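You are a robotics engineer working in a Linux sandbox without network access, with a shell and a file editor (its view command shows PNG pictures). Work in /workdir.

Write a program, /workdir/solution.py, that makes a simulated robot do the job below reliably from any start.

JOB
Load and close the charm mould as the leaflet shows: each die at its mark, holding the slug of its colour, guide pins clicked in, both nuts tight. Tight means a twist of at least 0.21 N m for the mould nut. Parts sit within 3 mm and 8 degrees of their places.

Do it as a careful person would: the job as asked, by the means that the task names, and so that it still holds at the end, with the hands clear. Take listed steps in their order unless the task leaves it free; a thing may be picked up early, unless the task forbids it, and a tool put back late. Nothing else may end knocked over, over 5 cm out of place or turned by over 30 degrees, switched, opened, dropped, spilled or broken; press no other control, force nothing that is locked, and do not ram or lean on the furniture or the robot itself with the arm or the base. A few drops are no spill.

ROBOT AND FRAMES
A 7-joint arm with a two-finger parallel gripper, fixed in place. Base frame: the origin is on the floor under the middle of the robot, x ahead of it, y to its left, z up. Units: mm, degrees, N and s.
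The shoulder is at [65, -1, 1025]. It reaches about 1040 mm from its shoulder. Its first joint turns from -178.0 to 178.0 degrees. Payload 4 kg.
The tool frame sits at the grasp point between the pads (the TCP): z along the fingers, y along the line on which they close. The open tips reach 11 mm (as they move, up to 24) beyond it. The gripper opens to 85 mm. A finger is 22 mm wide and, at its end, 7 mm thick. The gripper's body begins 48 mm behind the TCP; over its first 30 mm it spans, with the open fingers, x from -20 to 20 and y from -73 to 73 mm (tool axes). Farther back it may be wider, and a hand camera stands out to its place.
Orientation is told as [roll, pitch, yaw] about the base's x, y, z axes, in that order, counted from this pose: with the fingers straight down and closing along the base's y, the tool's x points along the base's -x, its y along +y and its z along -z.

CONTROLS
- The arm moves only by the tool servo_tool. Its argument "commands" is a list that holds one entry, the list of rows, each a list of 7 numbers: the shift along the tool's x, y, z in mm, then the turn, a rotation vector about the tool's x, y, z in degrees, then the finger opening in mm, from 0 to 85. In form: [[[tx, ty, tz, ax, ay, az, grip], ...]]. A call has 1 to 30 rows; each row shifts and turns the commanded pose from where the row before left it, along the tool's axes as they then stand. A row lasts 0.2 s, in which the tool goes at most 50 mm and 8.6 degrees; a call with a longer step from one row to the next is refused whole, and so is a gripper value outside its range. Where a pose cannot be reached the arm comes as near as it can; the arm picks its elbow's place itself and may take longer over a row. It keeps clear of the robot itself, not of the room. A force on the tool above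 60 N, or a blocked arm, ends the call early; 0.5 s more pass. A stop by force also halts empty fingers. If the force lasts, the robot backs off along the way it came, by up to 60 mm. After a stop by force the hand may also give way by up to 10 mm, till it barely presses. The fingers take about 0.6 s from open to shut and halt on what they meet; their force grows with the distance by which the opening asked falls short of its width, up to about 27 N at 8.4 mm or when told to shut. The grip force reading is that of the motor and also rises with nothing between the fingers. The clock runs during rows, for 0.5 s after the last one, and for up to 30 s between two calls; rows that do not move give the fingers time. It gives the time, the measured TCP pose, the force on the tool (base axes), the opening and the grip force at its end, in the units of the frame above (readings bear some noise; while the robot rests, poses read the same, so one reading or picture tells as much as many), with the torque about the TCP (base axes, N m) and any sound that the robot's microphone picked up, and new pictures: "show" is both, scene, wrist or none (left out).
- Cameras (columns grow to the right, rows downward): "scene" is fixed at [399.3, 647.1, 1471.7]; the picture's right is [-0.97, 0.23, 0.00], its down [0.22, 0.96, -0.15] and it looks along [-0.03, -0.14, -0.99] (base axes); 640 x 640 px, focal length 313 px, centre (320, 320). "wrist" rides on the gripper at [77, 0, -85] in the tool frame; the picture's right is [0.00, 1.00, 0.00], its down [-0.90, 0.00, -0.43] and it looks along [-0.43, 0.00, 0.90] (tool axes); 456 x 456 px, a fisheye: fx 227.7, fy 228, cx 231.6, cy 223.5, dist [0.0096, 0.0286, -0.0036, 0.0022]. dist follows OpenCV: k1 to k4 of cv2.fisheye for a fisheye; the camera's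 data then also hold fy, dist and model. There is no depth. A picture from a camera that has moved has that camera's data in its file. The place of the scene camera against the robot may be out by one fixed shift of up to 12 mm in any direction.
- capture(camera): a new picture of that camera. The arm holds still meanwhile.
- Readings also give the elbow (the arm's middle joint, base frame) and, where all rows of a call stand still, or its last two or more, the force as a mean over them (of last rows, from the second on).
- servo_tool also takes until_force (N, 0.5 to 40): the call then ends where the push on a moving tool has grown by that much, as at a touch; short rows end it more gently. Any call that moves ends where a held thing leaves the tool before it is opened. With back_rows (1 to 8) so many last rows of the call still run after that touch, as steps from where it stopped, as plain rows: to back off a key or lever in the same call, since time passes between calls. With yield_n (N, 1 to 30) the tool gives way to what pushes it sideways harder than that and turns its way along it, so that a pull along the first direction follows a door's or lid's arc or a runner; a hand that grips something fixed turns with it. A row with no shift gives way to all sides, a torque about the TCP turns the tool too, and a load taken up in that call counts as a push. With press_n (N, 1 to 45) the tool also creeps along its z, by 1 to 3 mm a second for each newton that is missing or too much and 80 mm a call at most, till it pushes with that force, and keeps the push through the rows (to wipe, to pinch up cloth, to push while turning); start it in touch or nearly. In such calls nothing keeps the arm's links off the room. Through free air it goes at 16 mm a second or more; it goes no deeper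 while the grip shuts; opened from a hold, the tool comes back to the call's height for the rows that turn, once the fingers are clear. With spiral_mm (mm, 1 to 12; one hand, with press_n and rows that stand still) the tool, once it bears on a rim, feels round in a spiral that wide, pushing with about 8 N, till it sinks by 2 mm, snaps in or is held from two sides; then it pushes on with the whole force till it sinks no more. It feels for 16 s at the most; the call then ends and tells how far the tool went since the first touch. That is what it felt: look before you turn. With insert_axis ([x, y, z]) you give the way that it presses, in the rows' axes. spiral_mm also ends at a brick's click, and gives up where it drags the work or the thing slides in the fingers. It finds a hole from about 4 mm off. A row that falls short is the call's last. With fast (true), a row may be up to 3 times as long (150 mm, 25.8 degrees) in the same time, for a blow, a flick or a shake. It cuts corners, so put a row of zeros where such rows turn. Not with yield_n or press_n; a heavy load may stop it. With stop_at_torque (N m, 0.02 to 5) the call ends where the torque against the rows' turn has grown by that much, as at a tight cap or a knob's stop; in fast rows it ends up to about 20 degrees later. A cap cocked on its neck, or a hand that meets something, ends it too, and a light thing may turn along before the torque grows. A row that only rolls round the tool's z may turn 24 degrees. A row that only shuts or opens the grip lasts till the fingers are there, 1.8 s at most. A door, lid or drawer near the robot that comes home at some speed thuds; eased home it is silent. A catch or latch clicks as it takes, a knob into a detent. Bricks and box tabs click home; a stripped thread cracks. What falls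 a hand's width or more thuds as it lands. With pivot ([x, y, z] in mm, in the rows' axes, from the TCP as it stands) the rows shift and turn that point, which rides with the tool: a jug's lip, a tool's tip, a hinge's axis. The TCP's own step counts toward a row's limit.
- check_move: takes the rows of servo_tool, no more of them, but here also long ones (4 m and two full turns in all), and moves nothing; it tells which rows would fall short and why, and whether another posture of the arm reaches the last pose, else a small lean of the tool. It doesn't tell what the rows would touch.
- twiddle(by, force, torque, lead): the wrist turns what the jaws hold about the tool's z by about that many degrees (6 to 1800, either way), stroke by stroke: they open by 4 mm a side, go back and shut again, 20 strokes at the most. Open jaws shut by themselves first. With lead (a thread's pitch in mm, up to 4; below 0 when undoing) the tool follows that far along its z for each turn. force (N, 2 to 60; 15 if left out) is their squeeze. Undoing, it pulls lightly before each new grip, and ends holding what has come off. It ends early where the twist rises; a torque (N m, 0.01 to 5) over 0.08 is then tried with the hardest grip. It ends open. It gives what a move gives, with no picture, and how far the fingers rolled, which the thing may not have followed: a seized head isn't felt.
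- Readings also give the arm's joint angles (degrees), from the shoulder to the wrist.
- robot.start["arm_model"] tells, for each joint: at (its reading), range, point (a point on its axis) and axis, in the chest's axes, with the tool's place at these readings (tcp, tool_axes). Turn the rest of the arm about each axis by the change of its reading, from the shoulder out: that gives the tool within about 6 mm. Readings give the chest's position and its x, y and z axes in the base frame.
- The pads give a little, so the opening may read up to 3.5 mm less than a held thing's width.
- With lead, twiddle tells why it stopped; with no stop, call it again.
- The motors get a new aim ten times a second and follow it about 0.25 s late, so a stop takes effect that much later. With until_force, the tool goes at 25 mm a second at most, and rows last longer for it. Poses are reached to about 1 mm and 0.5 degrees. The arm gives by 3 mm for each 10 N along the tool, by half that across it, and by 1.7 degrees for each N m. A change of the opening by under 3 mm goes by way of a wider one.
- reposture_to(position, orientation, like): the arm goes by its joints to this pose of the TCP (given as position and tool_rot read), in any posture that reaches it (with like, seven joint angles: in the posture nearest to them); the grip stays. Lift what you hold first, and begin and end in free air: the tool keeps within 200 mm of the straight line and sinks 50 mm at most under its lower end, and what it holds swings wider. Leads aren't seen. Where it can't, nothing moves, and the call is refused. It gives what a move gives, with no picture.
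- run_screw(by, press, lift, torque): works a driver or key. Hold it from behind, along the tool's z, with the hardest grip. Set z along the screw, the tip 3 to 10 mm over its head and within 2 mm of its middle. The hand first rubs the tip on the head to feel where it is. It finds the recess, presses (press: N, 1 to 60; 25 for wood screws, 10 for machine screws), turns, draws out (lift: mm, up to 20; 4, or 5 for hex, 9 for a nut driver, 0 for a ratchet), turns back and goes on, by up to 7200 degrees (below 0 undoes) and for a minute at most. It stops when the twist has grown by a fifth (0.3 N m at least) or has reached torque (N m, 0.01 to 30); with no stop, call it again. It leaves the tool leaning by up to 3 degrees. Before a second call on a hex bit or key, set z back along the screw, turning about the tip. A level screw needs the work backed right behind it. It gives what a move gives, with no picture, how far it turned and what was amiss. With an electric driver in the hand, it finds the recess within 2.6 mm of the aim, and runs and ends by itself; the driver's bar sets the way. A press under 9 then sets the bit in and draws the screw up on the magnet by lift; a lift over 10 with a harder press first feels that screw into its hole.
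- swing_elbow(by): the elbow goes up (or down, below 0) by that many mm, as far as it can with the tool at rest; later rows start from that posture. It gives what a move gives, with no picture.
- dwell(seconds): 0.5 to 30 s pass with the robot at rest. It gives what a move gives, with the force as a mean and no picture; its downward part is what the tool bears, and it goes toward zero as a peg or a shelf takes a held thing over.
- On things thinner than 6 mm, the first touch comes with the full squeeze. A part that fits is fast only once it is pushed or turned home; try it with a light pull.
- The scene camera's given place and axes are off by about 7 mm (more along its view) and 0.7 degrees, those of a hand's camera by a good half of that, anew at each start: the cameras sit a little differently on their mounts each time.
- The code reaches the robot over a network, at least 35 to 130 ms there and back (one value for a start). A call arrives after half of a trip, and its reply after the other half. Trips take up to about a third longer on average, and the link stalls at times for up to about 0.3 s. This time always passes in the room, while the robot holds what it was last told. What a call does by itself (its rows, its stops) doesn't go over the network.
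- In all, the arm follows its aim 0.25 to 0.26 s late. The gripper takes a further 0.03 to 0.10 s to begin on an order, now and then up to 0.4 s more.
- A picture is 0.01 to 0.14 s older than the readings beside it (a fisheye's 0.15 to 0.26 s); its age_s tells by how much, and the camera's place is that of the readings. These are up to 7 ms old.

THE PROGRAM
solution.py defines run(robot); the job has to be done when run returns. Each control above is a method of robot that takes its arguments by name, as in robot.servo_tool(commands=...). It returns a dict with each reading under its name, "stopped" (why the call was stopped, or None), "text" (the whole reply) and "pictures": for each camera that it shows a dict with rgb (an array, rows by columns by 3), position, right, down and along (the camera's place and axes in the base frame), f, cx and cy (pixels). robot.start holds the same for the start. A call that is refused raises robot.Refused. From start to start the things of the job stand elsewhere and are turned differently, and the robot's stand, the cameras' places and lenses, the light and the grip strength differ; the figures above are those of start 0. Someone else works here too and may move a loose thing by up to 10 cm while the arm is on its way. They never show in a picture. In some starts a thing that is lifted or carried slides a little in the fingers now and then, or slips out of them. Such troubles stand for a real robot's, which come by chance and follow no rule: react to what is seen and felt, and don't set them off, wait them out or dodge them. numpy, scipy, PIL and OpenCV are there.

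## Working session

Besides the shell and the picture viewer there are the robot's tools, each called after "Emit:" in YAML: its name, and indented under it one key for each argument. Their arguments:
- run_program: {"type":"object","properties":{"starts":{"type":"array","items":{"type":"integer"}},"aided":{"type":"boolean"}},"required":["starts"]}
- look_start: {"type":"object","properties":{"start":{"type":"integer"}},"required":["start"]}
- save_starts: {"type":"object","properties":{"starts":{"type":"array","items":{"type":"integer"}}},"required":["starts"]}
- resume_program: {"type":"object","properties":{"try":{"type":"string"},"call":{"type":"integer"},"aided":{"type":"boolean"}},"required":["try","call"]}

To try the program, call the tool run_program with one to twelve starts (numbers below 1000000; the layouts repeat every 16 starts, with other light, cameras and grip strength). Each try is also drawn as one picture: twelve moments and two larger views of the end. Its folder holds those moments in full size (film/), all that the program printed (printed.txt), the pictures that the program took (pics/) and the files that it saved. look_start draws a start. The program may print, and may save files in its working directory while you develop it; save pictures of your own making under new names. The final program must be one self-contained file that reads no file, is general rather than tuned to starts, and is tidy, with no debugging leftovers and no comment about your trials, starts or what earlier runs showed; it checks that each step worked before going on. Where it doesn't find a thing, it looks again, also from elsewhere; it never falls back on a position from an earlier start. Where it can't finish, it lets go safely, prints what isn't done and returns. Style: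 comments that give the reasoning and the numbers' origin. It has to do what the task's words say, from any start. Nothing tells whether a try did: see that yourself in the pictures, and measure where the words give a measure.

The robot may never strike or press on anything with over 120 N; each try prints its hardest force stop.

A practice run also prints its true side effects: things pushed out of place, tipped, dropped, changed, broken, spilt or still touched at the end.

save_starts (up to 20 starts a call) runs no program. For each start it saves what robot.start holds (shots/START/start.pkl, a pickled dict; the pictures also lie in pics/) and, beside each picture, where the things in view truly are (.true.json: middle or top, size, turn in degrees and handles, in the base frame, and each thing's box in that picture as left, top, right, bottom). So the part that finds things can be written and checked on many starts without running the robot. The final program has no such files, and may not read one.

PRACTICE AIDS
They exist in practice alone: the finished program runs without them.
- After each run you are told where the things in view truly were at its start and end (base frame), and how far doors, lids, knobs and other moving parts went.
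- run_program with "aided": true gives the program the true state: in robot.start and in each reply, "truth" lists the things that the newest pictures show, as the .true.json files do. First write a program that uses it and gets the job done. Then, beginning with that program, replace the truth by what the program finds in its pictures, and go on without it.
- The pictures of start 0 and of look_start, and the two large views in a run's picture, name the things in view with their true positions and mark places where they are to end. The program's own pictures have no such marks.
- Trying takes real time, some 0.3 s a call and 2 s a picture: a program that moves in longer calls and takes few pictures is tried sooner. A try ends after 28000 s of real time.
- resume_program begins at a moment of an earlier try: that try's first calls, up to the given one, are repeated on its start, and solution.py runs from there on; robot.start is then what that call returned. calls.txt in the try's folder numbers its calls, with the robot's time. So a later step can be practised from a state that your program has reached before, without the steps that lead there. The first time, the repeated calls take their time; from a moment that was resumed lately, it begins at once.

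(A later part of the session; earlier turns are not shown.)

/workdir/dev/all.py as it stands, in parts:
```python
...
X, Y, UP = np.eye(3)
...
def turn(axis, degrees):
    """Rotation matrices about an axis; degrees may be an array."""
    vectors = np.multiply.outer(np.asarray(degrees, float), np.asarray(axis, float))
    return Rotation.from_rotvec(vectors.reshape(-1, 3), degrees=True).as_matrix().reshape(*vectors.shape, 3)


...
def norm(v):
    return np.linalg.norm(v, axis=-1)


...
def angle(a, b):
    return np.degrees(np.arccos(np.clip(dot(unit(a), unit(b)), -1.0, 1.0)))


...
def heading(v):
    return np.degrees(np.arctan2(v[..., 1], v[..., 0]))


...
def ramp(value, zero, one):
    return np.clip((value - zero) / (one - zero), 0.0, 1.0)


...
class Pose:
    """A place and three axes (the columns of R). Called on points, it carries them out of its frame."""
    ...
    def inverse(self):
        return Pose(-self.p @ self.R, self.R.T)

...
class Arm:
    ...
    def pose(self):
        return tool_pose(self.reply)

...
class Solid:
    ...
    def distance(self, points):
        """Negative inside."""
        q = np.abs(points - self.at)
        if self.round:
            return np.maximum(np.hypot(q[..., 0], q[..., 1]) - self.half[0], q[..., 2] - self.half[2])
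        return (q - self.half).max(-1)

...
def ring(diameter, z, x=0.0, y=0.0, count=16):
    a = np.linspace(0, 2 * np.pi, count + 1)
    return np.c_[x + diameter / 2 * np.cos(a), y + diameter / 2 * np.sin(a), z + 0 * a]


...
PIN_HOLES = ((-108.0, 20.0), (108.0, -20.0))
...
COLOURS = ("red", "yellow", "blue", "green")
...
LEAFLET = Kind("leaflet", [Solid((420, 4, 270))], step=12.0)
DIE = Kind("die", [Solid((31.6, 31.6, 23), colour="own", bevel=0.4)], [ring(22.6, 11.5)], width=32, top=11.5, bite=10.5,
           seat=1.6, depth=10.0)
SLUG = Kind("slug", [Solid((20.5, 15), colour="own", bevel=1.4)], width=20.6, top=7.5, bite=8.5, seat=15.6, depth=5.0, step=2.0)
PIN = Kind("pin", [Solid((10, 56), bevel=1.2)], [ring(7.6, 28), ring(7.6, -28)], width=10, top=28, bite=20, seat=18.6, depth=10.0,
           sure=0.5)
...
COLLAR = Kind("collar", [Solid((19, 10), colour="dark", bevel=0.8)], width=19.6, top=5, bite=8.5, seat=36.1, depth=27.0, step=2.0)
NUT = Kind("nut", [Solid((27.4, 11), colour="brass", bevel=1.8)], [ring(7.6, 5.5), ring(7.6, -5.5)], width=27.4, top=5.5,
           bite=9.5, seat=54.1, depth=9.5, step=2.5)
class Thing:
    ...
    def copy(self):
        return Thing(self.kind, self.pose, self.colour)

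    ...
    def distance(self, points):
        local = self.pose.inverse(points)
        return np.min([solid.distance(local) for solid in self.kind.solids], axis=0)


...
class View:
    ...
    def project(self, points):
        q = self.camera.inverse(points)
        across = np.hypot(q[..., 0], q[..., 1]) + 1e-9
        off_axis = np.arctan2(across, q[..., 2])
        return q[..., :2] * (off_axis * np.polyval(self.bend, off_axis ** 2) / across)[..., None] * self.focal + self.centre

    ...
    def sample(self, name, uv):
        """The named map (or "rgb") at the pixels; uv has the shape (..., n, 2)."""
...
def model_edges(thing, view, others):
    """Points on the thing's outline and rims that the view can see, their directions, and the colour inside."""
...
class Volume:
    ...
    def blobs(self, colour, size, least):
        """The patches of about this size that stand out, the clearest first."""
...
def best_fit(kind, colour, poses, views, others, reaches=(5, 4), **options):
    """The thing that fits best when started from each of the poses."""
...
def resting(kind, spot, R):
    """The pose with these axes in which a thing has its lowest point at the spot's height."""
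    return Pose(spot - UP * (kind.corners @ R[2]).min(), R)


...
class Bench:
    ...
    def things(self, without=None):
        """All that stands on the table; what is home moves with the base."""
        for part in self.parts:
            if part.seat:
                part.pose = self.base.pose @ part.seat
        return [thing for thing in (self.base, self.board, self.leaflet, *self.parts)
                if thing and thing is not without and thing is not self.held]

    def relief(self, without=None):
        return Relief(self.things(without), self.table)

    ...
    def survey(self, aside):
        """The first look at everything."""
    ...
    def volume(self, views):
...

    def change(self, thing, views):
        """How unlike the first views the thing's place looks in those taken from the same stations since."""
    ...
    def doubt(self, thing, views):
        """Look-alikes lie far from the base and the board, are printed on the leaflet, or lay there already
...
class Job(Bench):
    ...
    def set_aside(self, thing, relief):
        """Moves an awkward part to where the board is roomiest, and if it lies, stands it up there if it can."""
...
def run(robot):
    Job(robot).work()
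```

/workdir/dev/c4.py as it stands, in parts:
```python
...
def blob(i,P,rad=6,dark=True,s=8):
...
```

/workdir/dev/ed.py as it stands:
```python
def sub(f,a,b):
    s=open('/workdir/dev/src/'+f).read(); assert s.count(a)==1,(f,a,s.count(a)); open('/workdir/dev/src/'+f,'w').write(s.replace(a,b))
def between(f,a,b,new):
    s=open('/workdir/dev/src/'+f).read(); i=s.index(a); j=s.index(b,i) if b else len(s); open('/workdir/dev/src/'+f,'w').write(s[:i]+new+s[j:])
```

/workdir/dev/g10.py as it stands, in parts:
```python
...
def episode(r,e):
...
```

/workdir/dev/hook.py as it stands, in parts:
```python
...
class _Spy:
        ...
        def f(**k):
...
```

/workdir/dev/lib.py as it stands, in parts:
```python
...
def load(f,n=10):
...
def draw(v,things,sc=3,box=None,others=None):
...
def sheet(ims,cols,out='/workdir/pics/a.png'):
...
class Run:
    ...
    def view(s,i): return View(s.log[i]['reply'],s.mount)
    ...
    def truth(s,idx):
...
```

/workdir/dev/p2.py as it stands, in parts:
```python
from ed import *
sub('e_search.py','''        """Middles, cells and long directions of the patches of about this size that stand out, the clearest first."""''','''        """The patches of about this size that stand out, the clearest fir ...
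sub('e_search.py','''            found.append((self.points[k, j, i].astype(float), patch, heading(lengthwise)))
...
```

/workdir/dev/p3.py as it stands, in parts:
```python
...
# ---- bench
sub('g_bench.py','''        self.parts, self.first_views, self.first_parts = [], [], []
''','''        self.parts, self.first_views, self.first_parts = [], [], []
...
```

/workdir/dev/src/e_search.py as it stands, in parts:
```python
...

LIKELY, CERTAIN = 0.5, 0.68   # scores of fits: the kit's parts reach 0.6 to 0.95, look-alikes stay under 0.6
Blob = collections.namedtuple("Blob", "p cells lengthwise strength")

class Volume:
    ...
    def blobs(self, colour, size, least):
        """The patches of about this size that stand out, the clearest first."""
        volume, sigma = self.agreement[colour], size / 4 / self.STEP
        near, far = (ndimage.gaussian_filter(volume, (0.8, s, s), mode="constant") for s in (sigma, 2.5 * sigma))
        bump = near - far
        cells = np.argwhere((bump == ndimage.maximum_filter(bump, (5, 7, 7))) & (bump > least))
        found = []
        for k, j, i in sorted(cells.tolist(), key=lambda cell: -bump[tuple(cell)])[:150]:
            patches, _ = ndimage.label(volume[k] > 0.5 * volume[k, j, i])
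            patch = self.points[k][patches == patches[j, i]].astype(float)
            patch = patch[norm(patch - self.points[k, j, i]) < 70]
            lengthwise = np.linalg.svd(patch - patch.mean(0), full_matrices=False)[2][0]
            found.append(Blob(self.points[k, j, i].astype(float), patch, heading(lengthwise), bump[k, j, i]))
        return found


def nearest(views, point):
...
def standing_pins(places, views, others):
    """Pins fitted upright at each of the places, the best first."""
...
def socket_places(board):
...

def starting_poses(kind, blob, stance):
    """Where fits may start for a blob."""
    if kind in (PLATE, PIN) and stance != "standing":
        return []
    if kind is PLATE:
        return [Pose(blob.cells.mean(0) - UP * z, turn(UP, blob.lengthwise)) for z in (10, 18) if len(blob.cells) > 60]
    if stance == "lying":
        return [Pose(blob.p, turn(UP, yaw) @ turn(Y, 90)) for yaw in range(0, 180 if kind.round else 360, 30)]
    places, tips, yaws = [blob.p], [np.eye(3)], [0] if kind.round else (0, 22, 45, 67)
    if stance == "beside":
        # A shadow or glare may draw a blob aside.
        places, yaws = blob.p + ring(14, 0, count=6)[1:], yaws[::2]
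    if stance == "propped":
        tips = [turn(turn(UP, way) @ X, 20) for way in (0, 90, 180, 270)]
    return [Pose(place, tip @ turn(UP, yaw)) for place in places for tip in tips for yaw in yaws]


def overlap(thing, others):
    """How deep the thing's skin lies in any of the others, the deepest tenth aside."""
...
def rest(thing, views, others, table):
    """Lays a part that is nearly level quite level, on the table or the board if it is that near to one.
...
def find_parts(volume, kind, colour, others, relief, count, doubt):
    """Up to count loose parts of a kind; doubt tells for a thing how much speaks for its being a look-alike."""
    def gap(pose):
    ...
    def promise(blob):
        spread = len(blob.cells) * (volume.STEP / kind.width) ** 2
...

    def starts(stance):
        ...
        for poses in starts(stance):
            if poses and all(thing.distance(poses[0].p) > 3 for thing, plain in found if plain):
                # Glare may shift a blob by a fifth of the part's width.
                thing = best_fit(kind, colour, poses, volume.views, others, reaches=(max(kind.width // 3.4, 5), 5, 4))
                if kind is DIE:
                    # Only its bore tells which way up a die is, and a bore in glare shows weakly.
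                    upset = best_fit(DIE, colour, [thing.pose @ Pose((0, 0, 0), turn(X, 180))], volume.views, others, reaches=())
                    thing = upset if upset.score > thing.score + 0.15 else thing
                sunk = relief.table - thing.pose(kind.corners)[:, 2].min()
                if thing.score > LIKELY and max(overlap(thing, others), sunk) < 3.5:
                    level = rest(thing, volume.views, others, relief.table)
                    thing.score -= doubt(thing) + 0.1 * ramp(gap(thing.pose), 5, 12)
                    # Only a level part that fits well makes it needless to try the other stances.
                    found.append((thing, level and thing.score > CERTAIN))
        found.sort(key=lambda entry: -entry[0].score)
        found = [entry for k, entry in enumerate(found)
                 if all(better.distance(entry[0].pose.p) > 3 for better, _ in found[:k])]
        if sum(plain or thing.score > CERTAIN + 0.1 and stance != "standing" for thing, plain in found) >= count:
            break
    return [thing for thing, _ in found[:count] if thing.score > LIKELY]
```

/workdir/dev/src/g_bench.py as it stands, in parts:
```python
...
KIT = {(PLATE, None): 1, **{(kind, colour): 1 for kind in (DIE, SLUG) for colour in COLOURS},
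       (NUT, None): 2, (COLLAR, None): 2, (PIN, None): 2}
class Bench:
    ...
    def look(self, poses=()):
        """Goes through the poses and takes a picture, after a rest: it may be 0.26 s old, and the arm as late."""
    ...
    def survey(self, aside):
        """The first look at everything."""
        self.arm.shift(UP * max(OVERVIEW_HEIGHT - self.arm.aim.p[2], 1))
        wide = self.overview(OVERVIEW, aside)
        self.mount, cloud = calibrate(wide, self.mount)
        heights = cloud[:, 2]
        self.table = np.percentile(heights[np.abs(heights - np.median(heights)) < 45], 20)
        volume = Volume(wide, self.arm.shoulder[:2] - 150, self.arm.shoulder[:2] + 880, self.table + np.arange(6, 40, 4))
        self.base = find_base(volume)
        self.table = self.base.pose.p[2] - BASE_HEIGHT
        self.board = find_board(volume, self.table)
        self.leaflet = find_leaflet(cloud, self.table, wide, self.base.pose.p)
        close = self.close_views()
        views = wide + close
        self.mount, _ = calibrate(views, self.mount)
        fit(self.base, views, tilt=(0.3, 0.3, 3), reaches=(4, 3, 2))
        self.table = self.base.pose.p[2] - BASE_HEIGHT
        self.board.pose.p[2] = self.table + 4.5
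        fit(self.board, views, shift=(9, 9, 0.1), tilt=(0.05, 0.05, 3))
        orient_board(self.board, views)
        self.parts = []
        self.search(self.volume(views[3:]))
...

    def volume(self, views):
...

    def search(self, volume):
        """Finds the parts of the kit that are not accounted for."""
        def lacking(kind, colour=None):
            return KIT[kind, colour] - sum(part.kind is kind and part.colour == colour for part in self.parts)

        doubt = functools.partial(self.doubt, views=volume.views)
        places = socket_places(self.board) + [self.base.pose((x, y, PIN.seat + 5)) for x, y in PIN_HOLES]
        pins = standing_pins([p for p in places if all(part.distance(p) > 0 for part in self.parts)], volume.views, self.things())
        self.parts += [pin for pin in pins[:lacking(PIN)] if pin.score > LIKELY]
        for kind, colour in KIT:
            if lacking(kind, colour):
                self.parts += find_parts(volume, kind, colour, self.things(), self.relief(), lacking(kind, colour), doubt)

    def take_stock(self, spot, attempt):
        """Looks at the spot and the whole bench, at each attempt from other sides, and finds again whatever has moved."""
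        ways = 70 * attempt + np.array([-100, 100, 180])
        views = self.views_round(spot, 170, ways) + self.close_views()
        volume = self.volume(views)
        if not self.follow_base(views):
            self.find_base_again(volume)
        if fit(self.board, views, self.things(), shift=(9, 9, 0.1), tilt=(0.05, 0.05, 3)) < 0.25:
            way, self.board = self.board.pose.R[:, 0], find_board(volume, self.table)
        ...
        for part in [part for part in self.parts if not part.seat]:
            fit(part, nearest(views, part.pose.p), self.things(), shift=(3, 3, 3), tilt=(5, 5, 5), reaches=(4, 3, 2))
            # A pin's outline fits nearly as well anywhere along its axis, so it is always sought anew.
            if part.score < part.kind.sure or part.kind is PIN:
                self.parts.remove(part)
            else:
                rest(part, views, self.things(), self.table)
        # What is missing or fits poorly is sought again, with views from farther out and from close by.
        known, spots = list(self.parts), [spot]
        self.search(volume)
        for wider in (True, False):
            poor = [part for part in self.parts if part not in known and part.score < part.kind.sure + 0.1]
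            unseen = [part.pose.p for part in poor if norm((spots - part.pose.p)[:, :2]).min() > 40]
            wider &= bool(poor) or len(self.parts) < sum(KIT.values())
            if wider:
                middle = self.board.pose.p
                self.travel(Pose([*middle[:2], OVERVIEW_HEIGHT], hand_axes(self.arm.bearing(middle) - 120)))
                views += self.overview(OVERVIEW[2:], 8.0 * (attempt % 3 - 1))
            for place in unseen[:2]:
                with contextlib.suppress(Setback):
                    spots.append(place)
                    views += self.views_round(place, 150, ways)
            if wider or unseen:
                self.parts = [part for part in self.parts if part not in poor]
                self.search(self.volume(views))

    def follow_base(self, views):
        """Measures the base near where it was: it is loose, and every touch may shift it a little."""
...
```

View /workdir/pics/a.png

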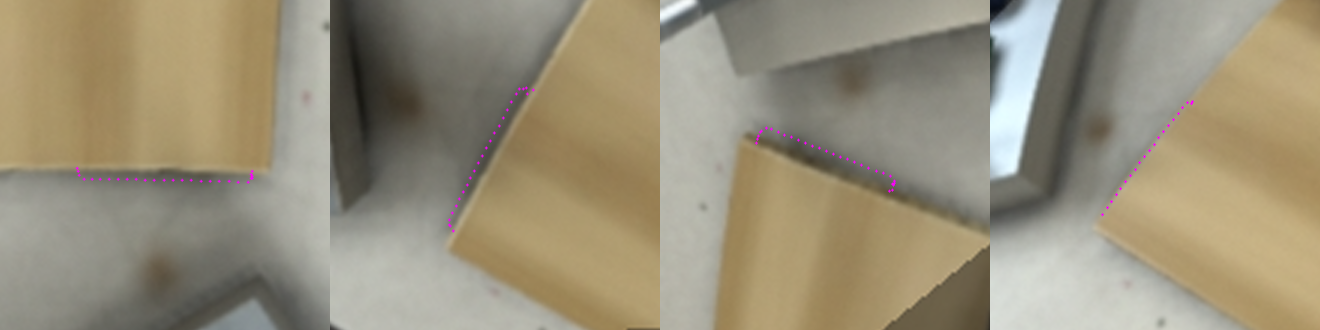

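```bash
cd /workdir/dev; python3 - <<'EOF'
from ed import *
sub('e_search.py','''def starting_poses(kind, blob, stance):''','''def unlike_steel(pin, views, others):
    """Edges alone may be those of a shadow or a strip of wood; a pin also shows nearly whole and has no colour."""
    axis = pin.pose(np.outer(np.linspace(-24, 24, 13), UP))
    views = [view for view in nearest(views, pin.pose.p) if view.sample("clear", view.project(axis)).mean() > 0.5]
    shown, whole = (sum(len(model_edges(pin, view, hiding)[0]) for view in views) + 1 for hiding in (others, ()))
    tints = [max(view.sample(name, view.project(axis)).mean() for name in ("wood", *COLOURS)) for view in views]
    return 0.4 * ramp(shown / whole, 0.8, 0.2) + 0.3 * ramp(np.mean(tints or 1), 0.15, 0.6)


def starting_poses(kind, blob, stance):''')
between('e_search.py','''                sunk = relief.table''','''        found.sort(''','''                if thing.score > LIKELY - 0.1:
                    level = rest(thing, volume.views, others, relief.table)
                    sunk = max(overlap(thing, others), relief.table - thing.pose(kind.corners)[:, 2].min())
                    thing.score -= doubt(thing) + 0.1 * ramp(gap(thing.pose), 5, 12) + ramp(sunk, 2.8, 5)
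                    thing.score -= unlike_steel(thing, volume.views, others) if kind is PIN else 0
                    # Only a level part that fits well makes it needless to try the other stances.
                    found.append((thing, level and thing.score > CERTAIN))
''')
EOF
(python3 g10.py 015_start94 014_start78 013_start62 > o1.txt 2>&1 &  python3 g10.py 015_start91 015_start81 015_start86 015_start89 015_start82 014_start70 > o2.txt 2>&1; wait); cat o1.txt o2.txt
```

```text
015_start94 0 10 21s n=15 bas81 pla76 nut89 nut78 col85 col87 pin74/t90
015_start94 1 17 20s n=15 bas77 pla77 nut88 nut84 col86 col90 pin67/t90
015_start94 2 17 20s n=15 bas81 pla74 nut77 nut73 col76 col78 pin71/ERR3/t90
015_start94 3 17 19s n=15 bas80 pla73 nut90 nut81 col81 col84 pin71/ERR4/t90
015_start94 4 17 18s n=15 bas76 pla76 nut85 nut81 col84 col87 pin71/t90
015_start94 5 17 17s n=15 bas82 pla78 nut89 nut83 col85 col79 pin64/ERR3/t90
014_start78 0 10 10s n=15 bas78 pla75 die86 die77 slu90 slu79 slu88 slu77 nut91 nut83 col87 col87 pin80 pin78 die95
014_start78 1 17 8s n=15 bas79 pla80 die91 die83 slu91 slu89 slu90 slu84 nut92 nut88 col91 col92 pin85 pin82/t1 die97
014_start78 2 10 9s n=15 bas83 pla80 die83 slu90 slu87 slu89 slu84 nut89 nut85 col91 col92 pin83 pin82 die98
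014_start78 3 10 20s n=15 bas84 pla77 nut87 nut79 col82 col84 pin86/t90
014_start78 4 17 21s n=15 bas78 pla78 nut90 nut85 col90 col90 pin87/t90
014_start78 5 17 24s n=15 bas78 pla78 nut90 nut86 col84 col83 pin80/t90
014_start78 6 17 23s n=15 bas81 pla80 nut88 nut81 col90 col91 pin88/t90
015_start91 0 10 7s n=15 bas80 pla80 die90/t14 die75 die83/t19 slu88 slu81 slu86 slu80 nut77 nut75 col72 col80 pin80 pin77/t1
015_start91 1 10 8s n=15 bas80 pla80 slu86 slu83 nut80 nut82 col85 col80 pin79/t1 pin76 slu91
015_start91 2 10 6s n=15 bas85 pla72 slu84 slu84 nut81 nut83 col83 col82 pin79 pin78/t1
015_start91 3 10 65s n=15 bas75 nut81 nut78 col79 col64/ERR266/t79
015_start91 4 10 38s n=14 bas70 nut79 nut80
015_start91 5 17 17s n=15 bas80 nut84 nut81 col85
015_start91 6 17 30s n=15 bas80 nut81 nut80 col86
015_start91 7 17 22s n=15 bas76 nut80 nut79 col83
015_start91 8 17 85s n=14 bas75 nut80 nut77
015_start91 9 17 9s n=15 bas77 nut79 nut77 col80
015_start81 0 10 15s n=15 bas85 pla77 slu85 slu82 slu73 nut87 nut83 col89 col81 pin80 pin76/t1 die89 die86 slu95
015_start81 1 10 13s n=15 bas83 nut84 nut79 col90 col77 pla76
015_start86 0 10 6s n=15 bas69 nut83 nut74 col87/t90
015_start86 1 10 6s n=15 bas70 nut76 nut71 col82/t90
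015_start86 2 10 7s n=15 bas76 nut80 nut81 col85/t90
015_start86 3 11 7s n=15 bas74 nut79 nut75 col86/t90
015_start89 0 10 14s n=15 bas43 nut79
015_start89 1 10 7s n=15 bas73 nut78
015_start89 2 10 7s n=15 bas70 nut79
015_start89 3 11 7s n=15 bas78 nut78
015_start82 0 10 17s n=15 bas61 pla75 nut84 nut83 col89 col82 pin77 pin63/t3
015_start82 1 10 9s n=15 bas76 nut82 nut90
014_start70 0 10 7s n=15 bas72 nut80 nut82 col86/t90
014_start70 1 17 7s n=15 bas68 nut74 nut75 col82/t90
014_start70 2 17 7s n=15 bas73 nut82 nut77 col82/t90
014_start70 3 17 7s n=15 bas66 nut74 nut72 col79/t90
```

```bash
cd /workdir/dev; cat > w11.py <<'EOF'
from v2 import *
rows=[]
for a in sys.argv[2:]:
    name,e=a.split(':'); r=Run(name); j,V,T,more=episode(r,int(e))
    K=KINDS[sys.argv[1]]
    allT=[t for t in r.truth([i for i in r.pics if r.states[1+2*int(e)]<i<r.states[min(len(r.states)-1,4+2*int(e))]]) if t.kind is K]
    print(a,[(t.pose.p,t.tilt) for t in allT],'base',j.base.pose.p,'board',j.board.pose.p)
    t=[t for t in allT if j.base.distance(t.pose.p)>15][0]
    vs=[v for v in V if v.sample('clear',v.project(t.pose.p[None]))[0]>.99]
    print([ (V.index(v),round(norm(v.camera.p-t.pose.p))) for v in vs])
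    for v in (nearest(vs,t.pose.p)*4)[:4]: rows.append(draw(v,[],3,(t.pose.p,55),others=j.things()))
sheet(rows,4)
EOF
python3 w11.py collar 015_start91:3 015_start91:4 015_start91:8
```

```text
015_start91:3 [(array([401., 127., 785.]), 0), (array([443., 520., 786.]), 0), (array([259., 561., 887.]), 0), (array([259., 561., 842.]), 0)] base [161.91 502.57 805.12] board [404.14 281.8  783.34]
[(1, 345), (2, 264), (3, 219), (5, 241), (6, 291), (9, 494)]
015_start91:4 [(array([259., 561., 842.]), 0), (array([443., 520., 786.]), 0)] base [161.81 502.78 805.09] board [403.2  282.09 783.22]
[]
015_start91:8 [(array([259., 561., 842.]), 0), (array([443., 520., 786.]), 0)] base [161.88 502.42 804.92] board [403.33 282.19 783.08]
[(0, 383), (2, 347), (10, 628), (11, 590), (12, 556), (13, 429), (14, 451), (15, 428), (16, 484)]
```

View /workdir/pics/a.png

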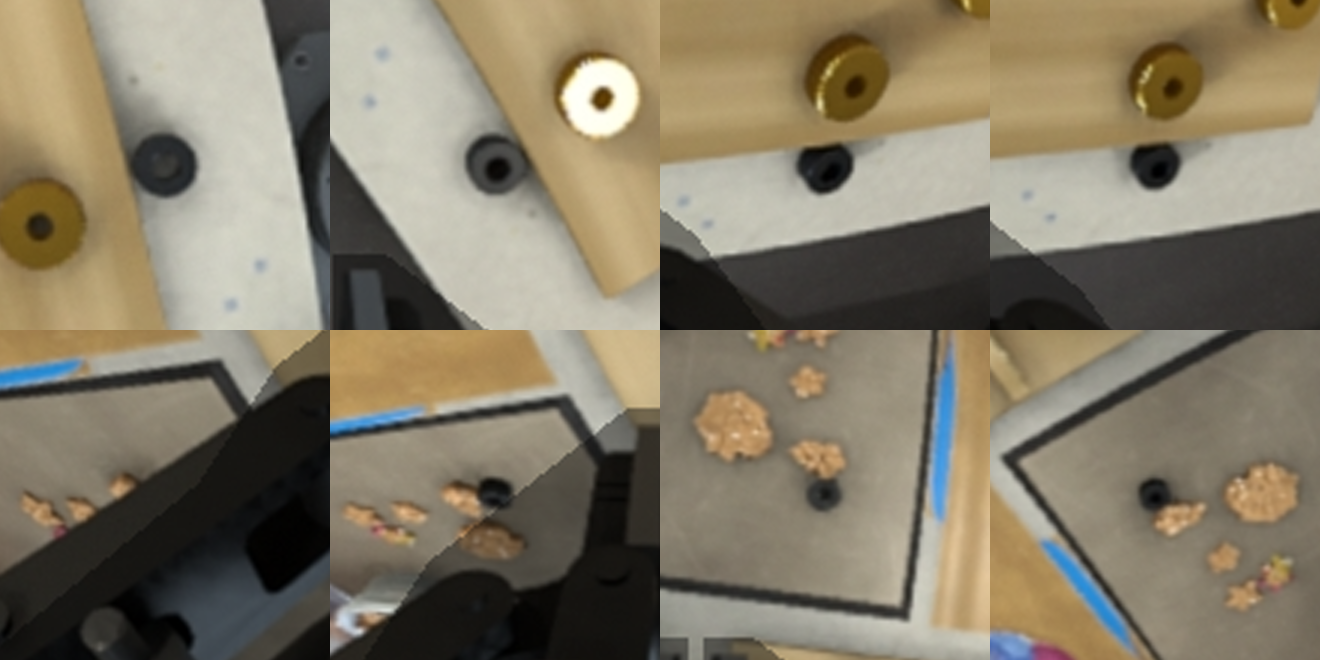

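```bash
cd /workdir/dev; cat > w12.py <<'EOF'
from v2 import *
r=Run('015_start91'); j,V,T,more=episode(r,8)
p=np.array([443,520,786.]); j.parts=[t for t in j.parts if t.seat or t.kind is not COLLAR]
print([(str(t),t.pose.p,round(t.score,2)) for t in j.first_parts if t.kind is COLLAR])
vol=j.volume(V); bl=vol.blobs('dark',COLLAR.width,0.02)
for k,b in enumerate(bl):
    if norm(b.p-p)<25: print(k,b.p,b.strength,len(b.cells),j.doubt(Thing(COLLAR,Pose(b.p)),V), j.change(Thing(COLLAR,Pose(b.p)),V))
t=best_fit(COLLAR,None,[Pose(p)],V,j.things(),reaches=(5,5,4)); print(t.pose.p,t.score,j.doubt(t,V),j.change(t,V))
for v in V: print(v.sample('clear',v.project(p[None])),v.sample('dark',v.project(p[None])))
EOF
python3 w12.py
```

```text
[('collar', array([401.22, 126.62, 784.29]), np.float64(0.82)), ('collar', array([567.25, 277.84, 784.34]), np.float64(0.81))]
0 [441.88 519.69 788.27] 0.4503044 72 0.03447157963742014 None
[443.74 517.93 786.06] 0.47851918304207747 0.03454788436664527 None
[1.] [1.]
[0.] [1.]
[1.] [1.]
[0.] [1.]
[0.] [0.]
[0.] [0.]
[0.] [0.]
[0.] [1.]
[0.] [1.]
[0.] [1.]
[1.] [1.]
[1.] [1.]
[1.] [1.]
[1.] [1.]
[1.] [1.]
[1.] [1.]
[1.] [1.]
```

```bash
cd /workdir/dev; python3 - <<'EOF'
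from ed import *
sub('e_search.py','''LIKELY, CERTAIN = 0.5, 0.68   # scores of fits: the kit's parts reach 0.6 to 0.95, look-alikes stay under 0.6''',
'''# Scores of fits: the kit's parts reach 0.6 to 0.95, from afar less; look-alikes stay under 0.6.
FAINT, LIKELY, CERTAIN = 0.35, 0.5, 0.68''')
sub('e_search.py','if thing.score > LIKELY - 0.1:','if thing.score > FAINT:')
sub('e_search.py','''found[:count] if thing.score > LIKELY]''','''found[:count] if thing.score > FAINT]''')
between('g_bench.py','    def search(self, volume):','    def take_stock','''    def search(self, volume):
        """Finds the parts of the kit that are not accounted for, and returns the finds that need a better look."""
        def lacking(kind, colour=None):
            return KIT[kind, colour] - sum(part.kind is kind and part.colour == colour for part in self.parts)

        doubt = functools.partial(self.doubt, views=volume.views)
        places = socket_places(self.board) + [self.base.pose((x, y, PIN.seat + 5)) for x, y in PIN_HOLES]
        pins = standing_pins([p for p in places if all(part.distance(p) > 0 for part in self.parts)], volume.views, self.things())
        finds = [pin for pin in pins[:lacking(PIN)] if pin.score > LIKELY]
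        self.parts += finds
        for kind, colour in KIT:
            if lacking(kind, colour):
                found = find_parts(volume, kind, colour, self.things(), self.relief(), lacking(kind, colour), doubt)
                self.parts += [part for part in found if part.score > LIKELY]
                finds += found
        return [part for part in finds if part.score < part.kind.sure + 0.1]

''')
sub('g_bench.py','''        known, spots = list(self.parts), [spot]
        self.search(volume)
        for wider in (True, False):
            poor = [part for part in self.parts if part not in known and part.score < part.kind.sure + 0.1]
''','''        poor, spots = self.search(volume), [spot]
        for wider in (True, False):
''')
sub('g_bench.py','''                self.search(self.volume(views))

''','''                poor = self.search(self.volume(views))
        self.let_downs += [part.pose.p for part in poor if part not in self.parts]

''')
EOF
cat g8.py; (python3 g10.py 015_start91:3:4:8 015_start94:2 > o1.txt 2>&1 &  python3 g8.py 015_start86 015_start89 015_start91 015_start94 015_start81 014_start72 014_start69 013_start56 > o2.txt 2>&1; wait); cat o1.txt o2.txt
```

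```text
from lib import *
import resource
for name in sys.argv[1:]:
    r=Run(name); r.mount=r.m0; V=r.survey(); T=r.truth([i for i in r.pics if i<r.states[0]])
    class R: start=r.log[0]['reply']
    j=Job(R); t0=time.process_time(); j.arm.shift=lambda *a:None; j.overview=lambda *a:V[:7]; j.close_views=lambda:V[7:]; j.survey(0)
    def err(th): return min([norm(o.pose.p-th.pose.p) for o in T if o.kind is th.kind and (th.kind is not DIE or o.colour==th.colour)],default=-1)
    print(name,f'{time.process_time()-t0:.0f}s {resource.getrusage(0).ru_maxrss>>10}MB table {j.table:.1f} lf {j.leaflet and round(j.leaflet.score,2)} n={len(j.parts)}',' '.join(f'{t.kind.name[:3]}{t.score*100:.0f}'+(f'/ERR{err(t):.0f}' if err(t)>2.5 else '')+(f'/t{angle(t.pose.R[:,2],UP):.0f}' if angle(t.pose.R[:,2],UP)>1 else '') for t in [j.base]+j.parts))
015_start91 3 10 67s n=15 bas75 nut81 nut78 col79 col64/ERR266/t79
015_start91 4 10 71s n=14 bas70 nut79 nut80
015_start91 8 17 72s n=14 bas75 nut80 nut77
015_start94 2 17 21s n=15 bas81 pla74 nut77 nut73 col76 col78 pin71/ERR3/t90
015_start86 65s 435MB table 780.5 lf 0.59 n=15 bas84 pin86 pin77 pla71 die82 die85 die86/t19 die73 slu87 slu86 slu89 slu80 nut86 nut81 col88 col85/t90
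015_start89 64s 465MB table 780.4 lf 0.72 n=15 bas81 pin79 pin63 pla70 die89/t22 die82 die85 die72 slu89 slu81 slu86 slu66 nut75 nut73 col91 col55/ERR395/t62
015_start91 57s 513MB table 779.2 lf 0.62 n=15 bas83 pin78 pin75 pla75 die81/t18 die84 die84 die81/t19 slu88 slu79 slu87 slu81 nut83 nut80 col82 col82
015_start94 43s 513MB table 778.8 lf 0.56 n=15 bas82 pin74 pin71 pla66 die82 die81 die71 die68 slu83 slu77 slu83 slu75 nut77 nut71 col81 col76
015_start81 59s 513MB table 779.5 lf 0.72 n=15 bas87 pin82 pin76 pla72 die87 die80/t26 die82 die73 slu88 slu82 slu88 slu79 nut86 nut83 col92 col80
014_start72 61s 513MB table 780.4 lf 0.83 n=15 bas88 pin79 pin78 pla74 die90 die89 die91/t24 die87 slu86 slu85 slu89 slu79 nut85 nut80/t24 col93 col89
014_start69 74s 539MB table 779.9 lf 0.59 n=15 bas80 pin79/t1 pin70/t1 pla63 die79 die70/t20 die84 die71 slu89 slu83 slu87 slu83 nut74 nut71 col92 col88
013_start56 71s 539MB table 779.6 lf 0.78 n=15 bas83 pin81 pin78/t1 pla70 die84 die85 die87/t23 die83 slu80 slu85 slu80 slu76 nut79 nut76/t26 col92 col87
```

```bash
cd /workdir/dev; cat > w13.py <<'EOF'
from v2 import *
import cProfile,pstats
name=sys.argv[1]; K=KINDS[sys.argv[2]]
r=Run(name); r.mount=r.m0; V=r.survey(); T=r.truth([i for i in r.pics if i<r.states[0]])
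class R: start=r.log[0]['reply']
j=Job(R); j.arm.shift=lambda *a:None; j.overview=lambda *a:V[:7]; j.close_views=lambda:V[7:]
cProfile.run('j.survey(0)','/tmp/prof'); pstats.Stats('/tmp/prof').sort_stats('cumtime').print_stats(18)
rows=[]
print([(t.pose.p,t.tilt) for t in T if t.kind is K]); print([(t.pose.p,t.score) for t in j.parts if t.kind is K])
for t in [t for t in T if t.kind is K]+[t for t in j.parts if t.kind is K]:
    vs=[v for v in V if v.sample('clear',v.project(t.pose.p[None]))[0]>.99]
    for v in (nearest(vs,t.pose.p)*4)[:4]: rows.append(draw(v,[t] if t in j.parts else [],3,(t.pose.p,45),others=j.things()))
sheet(rows,4)
EOF
python3 w13.py 015_start89 collar | cut -c1-150
```

```text
Tue Dec 22 02:08:55 2026    /tmp/prof

         13969214 function calls (13968796 primitive calls) in 70.107 seconds

   Ordered by: cumulative time
   List reduced from 442 to 18 due to restriction <18>

   ncalls  tottime  percall  cumtime  percall filename:lineno(function)
        1    0.000    0.000   70.108   70.108 {built-in method builtins.exec}
        1    0.001    0.001   70.108   70.108 <string>:1(<module>)
        1    0.003    0.003   70.107   70.107 /workdir/dev/all.py:1182(survey)
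        1    0.018    0.018   58.245   58.245 /workdir/dev/all.py:1235(search)
       11    0.018    0.002   57.127    5.193 /workdir/dev/all.py:805(find_parts)
      808    1.824    0.002   54.512    0.067 /workdir/dev/all.py:545(fit)
      199    0.013    0.000   52.788    0.265 /workdir/dev/all.py:626(best_fit)
    14490    3.451    0.000   32.235    0.002 /workdir/dev/all.py:495(model_edges)
     7332    3.150    0.000   14.622    0.002 /workdir/dev/all.py:517(picture_edges)
    53179    0.460    0.000   12.752    0.000 /workdir/dev/all.py:349(distance)
    95156    4.600    0.000    8.040    0.000 /workdir/dev/all.py:256(distance)
   607991    6.960    0.000    6.960    0.000 {method 'reduce' of 'numpy.ufunc' objects}
   352866    0.659    0.000    6.061    0.000 /workdir/dev/all.py:36(norm)
    29366    3.209    0.000    5.666    0.000 /workdir/dev/all.py:429(project)
        2    0.969    0.485    5.520    2.760 /workdir/dev/all.py:591(__init__)
    25004    1.287    0.000    4.531    0.000 /workdir/dev/all.py:279(along)
       15    0.546    0.036    4.507    0.300 /workdir/dev/all.py:606(blobs)


[(array([444., 273., 785.]), 0), (array([464., 231., 785.]), 0)]
[(array([444.1 , 273.81, 785.36]), np.float64(0.9127968520909286)), (array([408.4 , 666.54, 788.41]), np.float64(0.5471221091274489))]
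```

View /workdir/pics/a.png

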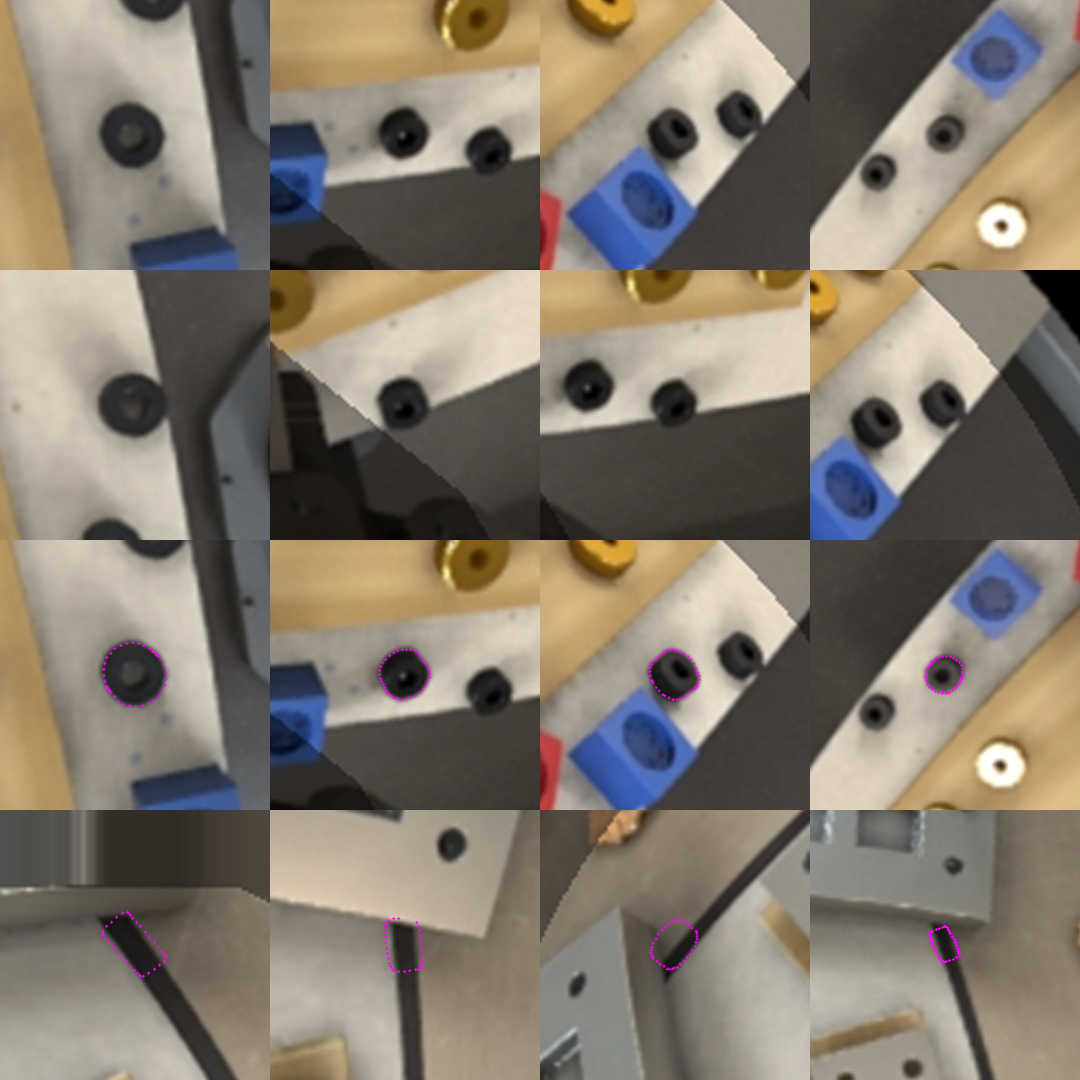

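```bash
cd /workdir/dev; cat > w14.py <<'EOF'
from v2 import *
import pickle
out=[]
def rec(name,j,vol,T,V):
    bl=[b for b in vol.blobs('dark',COLLAR.width,0.02)]
    P=[t.pose.p for t in T if t.kind is COLLAR and j.base.distance(t.pose.p)>8]
    rows=[]
    for b in bl:
        k=int(np.abs(vol.points[:,0,0,2]-b.p[2]).argmin()); jj=int(np.abs(vol.points[0,:,0,1]-b.p[1]).argmin()); ii=int(np.abs(vol.points[0,0,:,0]-b.p[0]).argmin())
        A=vol.agreement['dark'][k]; a=np.linspace(0,2*np.pi,16,endpoint=False)
        ringv=ndimage.map_coordinates(A,[jj+6.4*np.sin(a),ii+6.4*np.cos(a)],order=1); inner=ndimage.map_coordinates(A,[jj+2.6*np.sin(a),ii+2.6*np.cos(a)],order=1)
        rows.append((b.strength,len(b.cells),j.doubt(Thing(COLLAR,Pose(b.p)),V),b.p[2]-j.table,min([norm(b.p-p) for p in P],default=99)<9,inner,ringv,b.p))
    out.append((name,rows))
for name in sys.argv[2:]:
    r=Run(name); V=r.survey(); T=r.truth([i for i in r.pics if i<r.states[0]])
    class R: start=r.log[0]['reply']
    j=Job(R); j.table=r.table; th=r.things(0); j.base,j.board=th[:2]; j.leaflet=th[2] if th[2].kind is LEAFLET else None
    rec(name,j,j.volume(V[3:]),T,V)
pickle.dump(out,open(sys.argv[1],'wb'))
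EOF
(python3 w14.py /tmp/b1.pkl 015_start81 015_start82 015_start86 015_start89 015_start91 015_start94 013_start48 013_start50 013_start53 & python3 w14.py /tmp/b2.pkl 014_start64 014_start66 014_start69 014_start70 014_start72 014_start78 013_start54 013_start56 013_start62; wait)
cat > w15.py <<'EOF'
import pickle,numpy as np
D=pickle.load(open('/tmp/b1.pkl','rb'))+pickle.load(open('/tmp/b2.pkl','rb'))
F={'now':lambda s,n,d,z,t,i,r,p:s*np.exp(-5*d)/(10+n*(2.5/19.6)**2),
'str':lambda s,n,d,z,t,i,r,p:s*np.exp(-5*d),
'round':lambda s,n,d,z,t,i,r,p:np.percentile(i-r,30)*np.exp(-5*d),
'round2':lambda s,n,d,z,t,i,r,p:(np.percentile(i,25)-np.percentile(r,60))*np.exp(-5*d),
'round3':lambda s,n,d,z,t,i,r,p:np.mean(np.clip(i-r,0,1))*np.percentile(i,10)*np.exp(-5*d),
}
for name,rows in D:
    print(name,len(rows),*[(k,[i for i,r in enumerate(sorted(rows,key=lambda r:-f(*r))) if r[4]]) for k,f in F.items()],[(round(float(r[0]),2),r[1]) for r in rows if r[4]])
EOF
python3 w15.py
```

```text
015_start81 150 ('now', [0, 4]) ('str', [0, 8]) ('round', [0, 3]) ('round2', [0, 3]) ('round3', [0, 9]) [(0.48, 49), (0.26, 29)]
015_start82 150 ('now', [0, 1]) ('str', [0, 1]) ('round', [0, 3]) ('round2', [0, 1]) ('round3', [0, 1]) [(0.48, 51), (0.4, 228)]
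015_start86 150 ('now', [0, 1]) ('str', [0, 1]) ('round', [0, 1]) ('round2', [0, 1]) ('round3', [0, 1]) [(0.49, 51), (0.49, 54)]
015_start89 150 ('now', [0, 19]) ('str', [0, 3]) ('round', [0, 1]) ('round2', [0, 1]) ('round3', [0, 2]) [(0.45, 44), (0.35, 978)]
015_start91 150 ('now', [0, 1]) ('str', [0, 1]) ('round', [0, 1]) ('round2', [0, 1]) ('round3', [0, 1]) [(0.48, 54), (0.47, 62)]
015_start94 150 ('now', [0, 1]) ('str', [0, 1]) ('round', [0, 1]) ('round2', [0, 1]) ('round3', [0, 1]) [(0.53, 54), (0.5, 50)]
013_start48 150 ('now', [0, 1]) ('str', [0, 1]) ('round', [0, 1]) ('round2', [0, 1]) ('round3', [0, 1]) [(0.46, 48), (0.46, 46)]
013_start50 150 ('now', [0, 1]) ('str', [0, 1]) ('round', [0, 2]) ('round2', [0, 1]) ('round3', [0, 1]) [(0.47, 52), (0.42, 52)]
013_start53 150 ('now', [0, 1]) ('str', [0, 1]) ('round', [0, 1]) ('round2', [0, 1]) ('round3', [0, 1]) [(0.48, 48), (0.44, 47)]
014_start64 150 ('now', [0, 1]) ('str', [0, 1]) ('round', [0, 1]) ('round2', [0, 1]) ('round3', [0, 1]) [(0.5, 50), (0.47, 46)]
014_start66 150 ('now', [0, 1]) ('str', [0, 1]) ('round', [0, 1]) ('round2', [0, 1]) ('round3', [0, 1]) [(0.47, 50), (0.41, 53)]
014_start69 150 ('now', [0, 1]) ('str', [0, 1]) ('round', [0, 1]) ('round2', [0, 1]) ('round3', [0, 1]) [(0.49, 48), (0.43, 44)]
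014_start70 150 ('now', [0, 1]) ('str', [0, 1]) ('round', [0, 1]) ('round2', [0, 1]) ('round3', [0, 1]) [(0.5, 50), (0.48, 59)]
014_start72 150 ('now', [0, 1]) ('str', [0, 3]) ('round', [0, 3]) ('round2', [1, 3]) ('round3', [0, 3]) [(0.42, 49), (0.36, 91)]
014_start78 150 ('now', [0, 1]) ('str', [0, 1]) ('round', [0, 1]) ('round2', [0, 1]) ('round3', [0, 1]) [(0.52, 55), (0.51, 53)]
013_start54 150 ('now', [0, 1]) ('str', [0, 1]) ('round', [0, 1]) ('round2', [0, 1]) ('round3', [0, 1]) [(0.5, 54), (0.49, 55)]
013_start56 150 ('now', [0, 1]) ('str', [0, 1]) ('round', [0, 1]) ('round2', [1, 3]) ('round3', [0, 1]) [(0.47, 65), (0.46, 50)]
013_start62 150 ('now', [0, 1]) ('str', [0, 1]) ('round', [0, 1]) ('round2', [0, 1]) ('round3', [0, 1]) [(0.5, 46), (0.47, 44)]
```

```bash
cd /workdir/dev; python3 - <<'EOF'
from ed import *
sub('e_search.py','''            found.append(Blob(self.points[k, j, i].astype(float), patch, heading(lengthwise), bump[k, j, i]))
''','''            # A part stands out to nearly every side, unlike a corner or a strip of something larger.
            inner, outer = (ndimage.map_coordinates(volume[k], (ring(share * size / self.STEP, 0, j, i)[1:, :2]).T, order=1)
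                            for share in (0.66, 1.64))
            found.append(Blob(self.points[k, j, i].astype(float), patch, heading(lengthwise), np.percentile(inner - outer, 30)))
''')
sub('e_search.py','''        spread = len(blob.cells) * (volume.STEP / kind.width) ** 2
        return blob.strength * np.exp(-5 * doubt(Thing(kind, Pose(blob.p), colour))) / (10 + spread)
''','''        return (blob.contrast + 0.1) * np.exp(-5 * doubt(Thing(kind, Pose(blob.p), colour)))
''')
sub('e_search.py','"p cells lengthwise strength"','"p cells lengthwise contrast"')
sub('g_bench.py','''        self.first_views, self.first_parts = views, [part.copy() for part in self.parts if part.score > part.kind.sure]
''','''        if sum(part.score > part.kind.sure for part in self.parts) < sum(KIT.values()):
            self.take_stock(self.board.pose.p, 0)
        self.first_views, self.first_parts = views, [part.copy() for part in self.parts if part.score > part.kind.sure]
''')
EOF
sed -i 's/j.survey(0)$/j.take_stock=lambda *a:print("STOCK",end=" "); j.survey(0)/' g8.py
(python3 g8.py 015_start81 015_start82 015_start86 015_start89 015_start91 015_start94 013_start48 013_start50 013_start53 > o1.txt 2>&1 &  python3 g8.py 014_start64 014_start66 014_start69 014_start70 014_start72 014_start78 013_start54 013_start56 013_start62 > o2.txt 2>&1; wait); cat o1.txt o2.txt
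```

```text
015_start81 49s 414MB table 779.5 lf 0.72 n=15 bas87 pin82 pin76 pla72 die87 die80/t26 die82 die73 slu88 slu82 slu88 slu79 nut86 nut83 col92 col80
015_start82 36s 481MB table 779.8 lf 0.58 n=15 bas87 pin83 pin79 pla69 die82 die83 die86 die76 slu87 slu84 slu79 slu80 nut86 nut77 col93 col83
015_start86 53s 481MB table 780.5 lf 0.59 n=15 bas84 pin86 pin77 pla71 die82 die85 die86/t19 die73 slu87 slu86 slu89 slu80 nut86 nut81 col88 col85/t90
015_start89 50s 490MB table 780.4 lf 0.72 n=15 bas81 pin79 pin63 pla70 die89/t22 die82 die85 die72 slu89 slu81 slu86 slu66 nut75 nut73 col91 col88
015_start91 59s 549MB table 779.2 lf 0.62 n=15 bas83 pin78 pin75 pla75 die81/t18 die84 die84 die81/t19 slu88 slu79 slu87 slu81 nut83 nut80 col82 col82
015_start94 38s 549MB table 778.8 lf 0.56 n=15 bas82 pin74 pin71 pla66 die82 die81 die71 die68 slu83 slu77 slu83 slu75 nut77 nut71 col81 col76
013_start48 47s 549MB table 779.0 lf 0.58 n=15 bas83 pin81 pin73 pla67 die76 die78 die87 die67 slu87 slu83 slu86 slu82 nut81 nut81 col93 col89
013_start50 36s 549MB table 780.3 lf 0.51 n=15 bas81 pin79 pin78 pla67 die82 die84 die85 die76 slu84 slu82 slu84 slu83 nut84 nut83 col92 col79
013_start53 65s 549MB table 780.1 lf 0.62 n=15 bas82 pin82 pin70 pla68 die87 die80/t19 die87 die78 slu91 slu85 slu90 slu86 nut76 nut66 col95 col95
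STOCK 014_start64 49s 412MB table 780.2 lf 0.77 n=15 bas82 pin80 pin75 pla71 die82 die76 die88 die63 slu82 slu83 slu82 slu74 nut83 nut83 col94 col89
014_start66 38s 495MB table 779.7 lf 0.58 n=15 bas84 pin81 pin78 pla68 die87 die86 die85 die76 slu86 slu83 slu84 slu82 nut83 nut78 col91 col86
014_start69 66s 496MB table 779.9 lf 0.59 n=15 bas80 pin79/t1 pin70/t1 pla63 die79 die70/t20 die84 die71 slu89 slu83 slu87 slu83 nut74 nut71 col92 col88
014_start70 66s 496MB table 780.0 lf 0.73 n=15 bas80 pin76 pin74 pla65 die81 die84 die82/t19 die84 slu84 slu85 slu81 slu78 nut87 nut81 col90 col81/t90
014_start72 56s 498MB table 780.4 lf 0.83 n=15 bas88 pin79 pin78 pla74 die90 die89 die91/t24 die87 slu86 slu85 slu89 slu79 nut85 nut80/t24 col93 col89
014_start78 37s 527MB table 780.0 lf 0.67 n=15 bas86 pin79 pin78 pla76 die89 die87 die83 die80 slu90 slu85 slu90 slu82 nut88 nut84 col90 col89
013_start54 52s 527MB table 780.2 lf 0.79 n=15 bas88 pin80 pin80 pla71 die88 die87 die90/t19 die89 slu88 slu87 slu85 slu82 nut90 nut85 col90 col88/t90
013_start56 64s 527MB table 779.6 lf 0.78 n=15 bas83 pin81 pin78/t1 pla70 die84 die85 die87/t23 die83 slu80 slu85 slu80 slu76 nut79 nut76/t26 col92 col87
013_start62 37s 527MB table 779.1 lf 0.73 n=15 bas82 pin73 pin71 pla68 die82 die78 die83 die72 slu79 slu76 slu78 slu69 nut87 nut80 col84 col81
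```

```bash
cd /workdir/dev; cat > w16.py <<'EOF'
from v2 import *
def trial(j,thing,label):
    rec={}
    j.take=lambda t,g,w,room: rec.update(pick=t.pose@g,w=w,g=g); j.put_down=lambda p: rec.update(place=p)
    t0=time.process_time()
    try: j.set_aside(thing,j.relief(thing))
    except Setback as e: msg=str(e)
    if rec:
        end=rec['place']@rec['g'].inverse
        print(label,f"pick lean {angle(rec['pick'].R[:,2],-UP):.0f} w {rec['w']} place lean {angle(rec['place'].R[:,2],-UP):.0f} end tilt {angle(end.R[:,2],UP):.0f} at",j.board.pose.inverse(end.p).round(),f'{time.process_time()-t0:.0f}s')
    else: print(label,msg)
for name in ('015_start86','014_start70'):
    r=Run(name); j,V,T,more=episode(r,0); j.take_stock(np.zeros(3),0)
    col=[t for t in j.parts if t.kind is COLLAR and not t.seat][0]
    trial(j,col,name+' collar')
rng=np.random.default_rng(1)
r=Run('015_start86'); j,V,T,more=episode(r,0); j.take_stock(np.zeros(3),0)
for K in (DIE,SLUG,NUT,COLLAR):
  for k in range(4):
    spot=j.board.pose([rng.uniform(-150,60),rng.uniform(-60,60),4.5]) if k<2 else j.base.pose([rng.uniform(-100,100),-90,-25.4])
    R=turn(UP,rng.uniform(0,360))@turn(Y,180 if K is DIE and k%2 else 90)
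    t=Thing(K,resting(K,spot,R),'red' if K in (DIE,SLUG) else None); j.parts.append(t); trial(j,t,f'{K.name} {k}'); j.parts.remove(t)
EOF
python3 w16.py
```

```text
015_start86 collar pick lean 24 w 19.6 place lean 43 end tilt 25 at [-41.  50.  13.] 1s
014_start70 collar pick lean 0 w 10 place lean 0 end tilt 90 at [-140.  -50.   14.] 6s
die 0 pick lean 0 w 32 place lean 0 end tilt 90 at [25. 50. 20.] 2s
die 1 pick lean 45 w 32 place lean 45 end tilt 90 at [-8. 50. 20.] 1s
die 2 pick lean 15 w 23.0 place lean 15 end tilt 90 at [58. 50. 20.] 1s
die 3 pick lean 45 w 32 place lean 45 end tilt 90 at [-8. 50. 20.] 0s
slug 0 pick lean 22 w 20.6 place lean 43 end tilt 25 at [58. 50. 15.] 1s
slug 1 pick lean 22 w 20.6 place lean 43 end tilt 25 at [25. -0. 15.] 1s
slug 2 pick lean 22 w 20.6 place lean 43 end tilt 25 at [-8. 50. 15.] 1s
slug 3 pick lean 22 w 20.6 place lean 43 end tilt 25 at [58. 50. 15.] 1s
nut 0 pick lean 33 w 27.4 place lean 32 end tilt 25 at [25. 50. 15.] 2s
nut 1 pick lean 33 w 27.4 place lean 32 end tilt 25 at [25. -0. 15.] 2s
nut 2 pick lean 22 w 27.4 place lean 43 end tilt 25 at [58. 50. 15.] 2s
nut 3 pick lean 22 w 27.4 place lean 43 end tilt 25 at [-8. 50. 15.] 2s
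collar 0 pick lean 22 w 19.6 place lean 43 end tilt 25 at [58. 50. 13.] 1s
collar 1 pick lean 22 w 19.6 place lean 43 end tilt 25 at [25. -0. 13.] 1s
collar 2 pick lean 22 w 19.6 place lean 43 end tilt 25 at [25. -0. 13.] 1s
collar 3 pick lean 22 w 19.6 place lean 43 end tilt 25 at [25. -0. 13.] 1s
```

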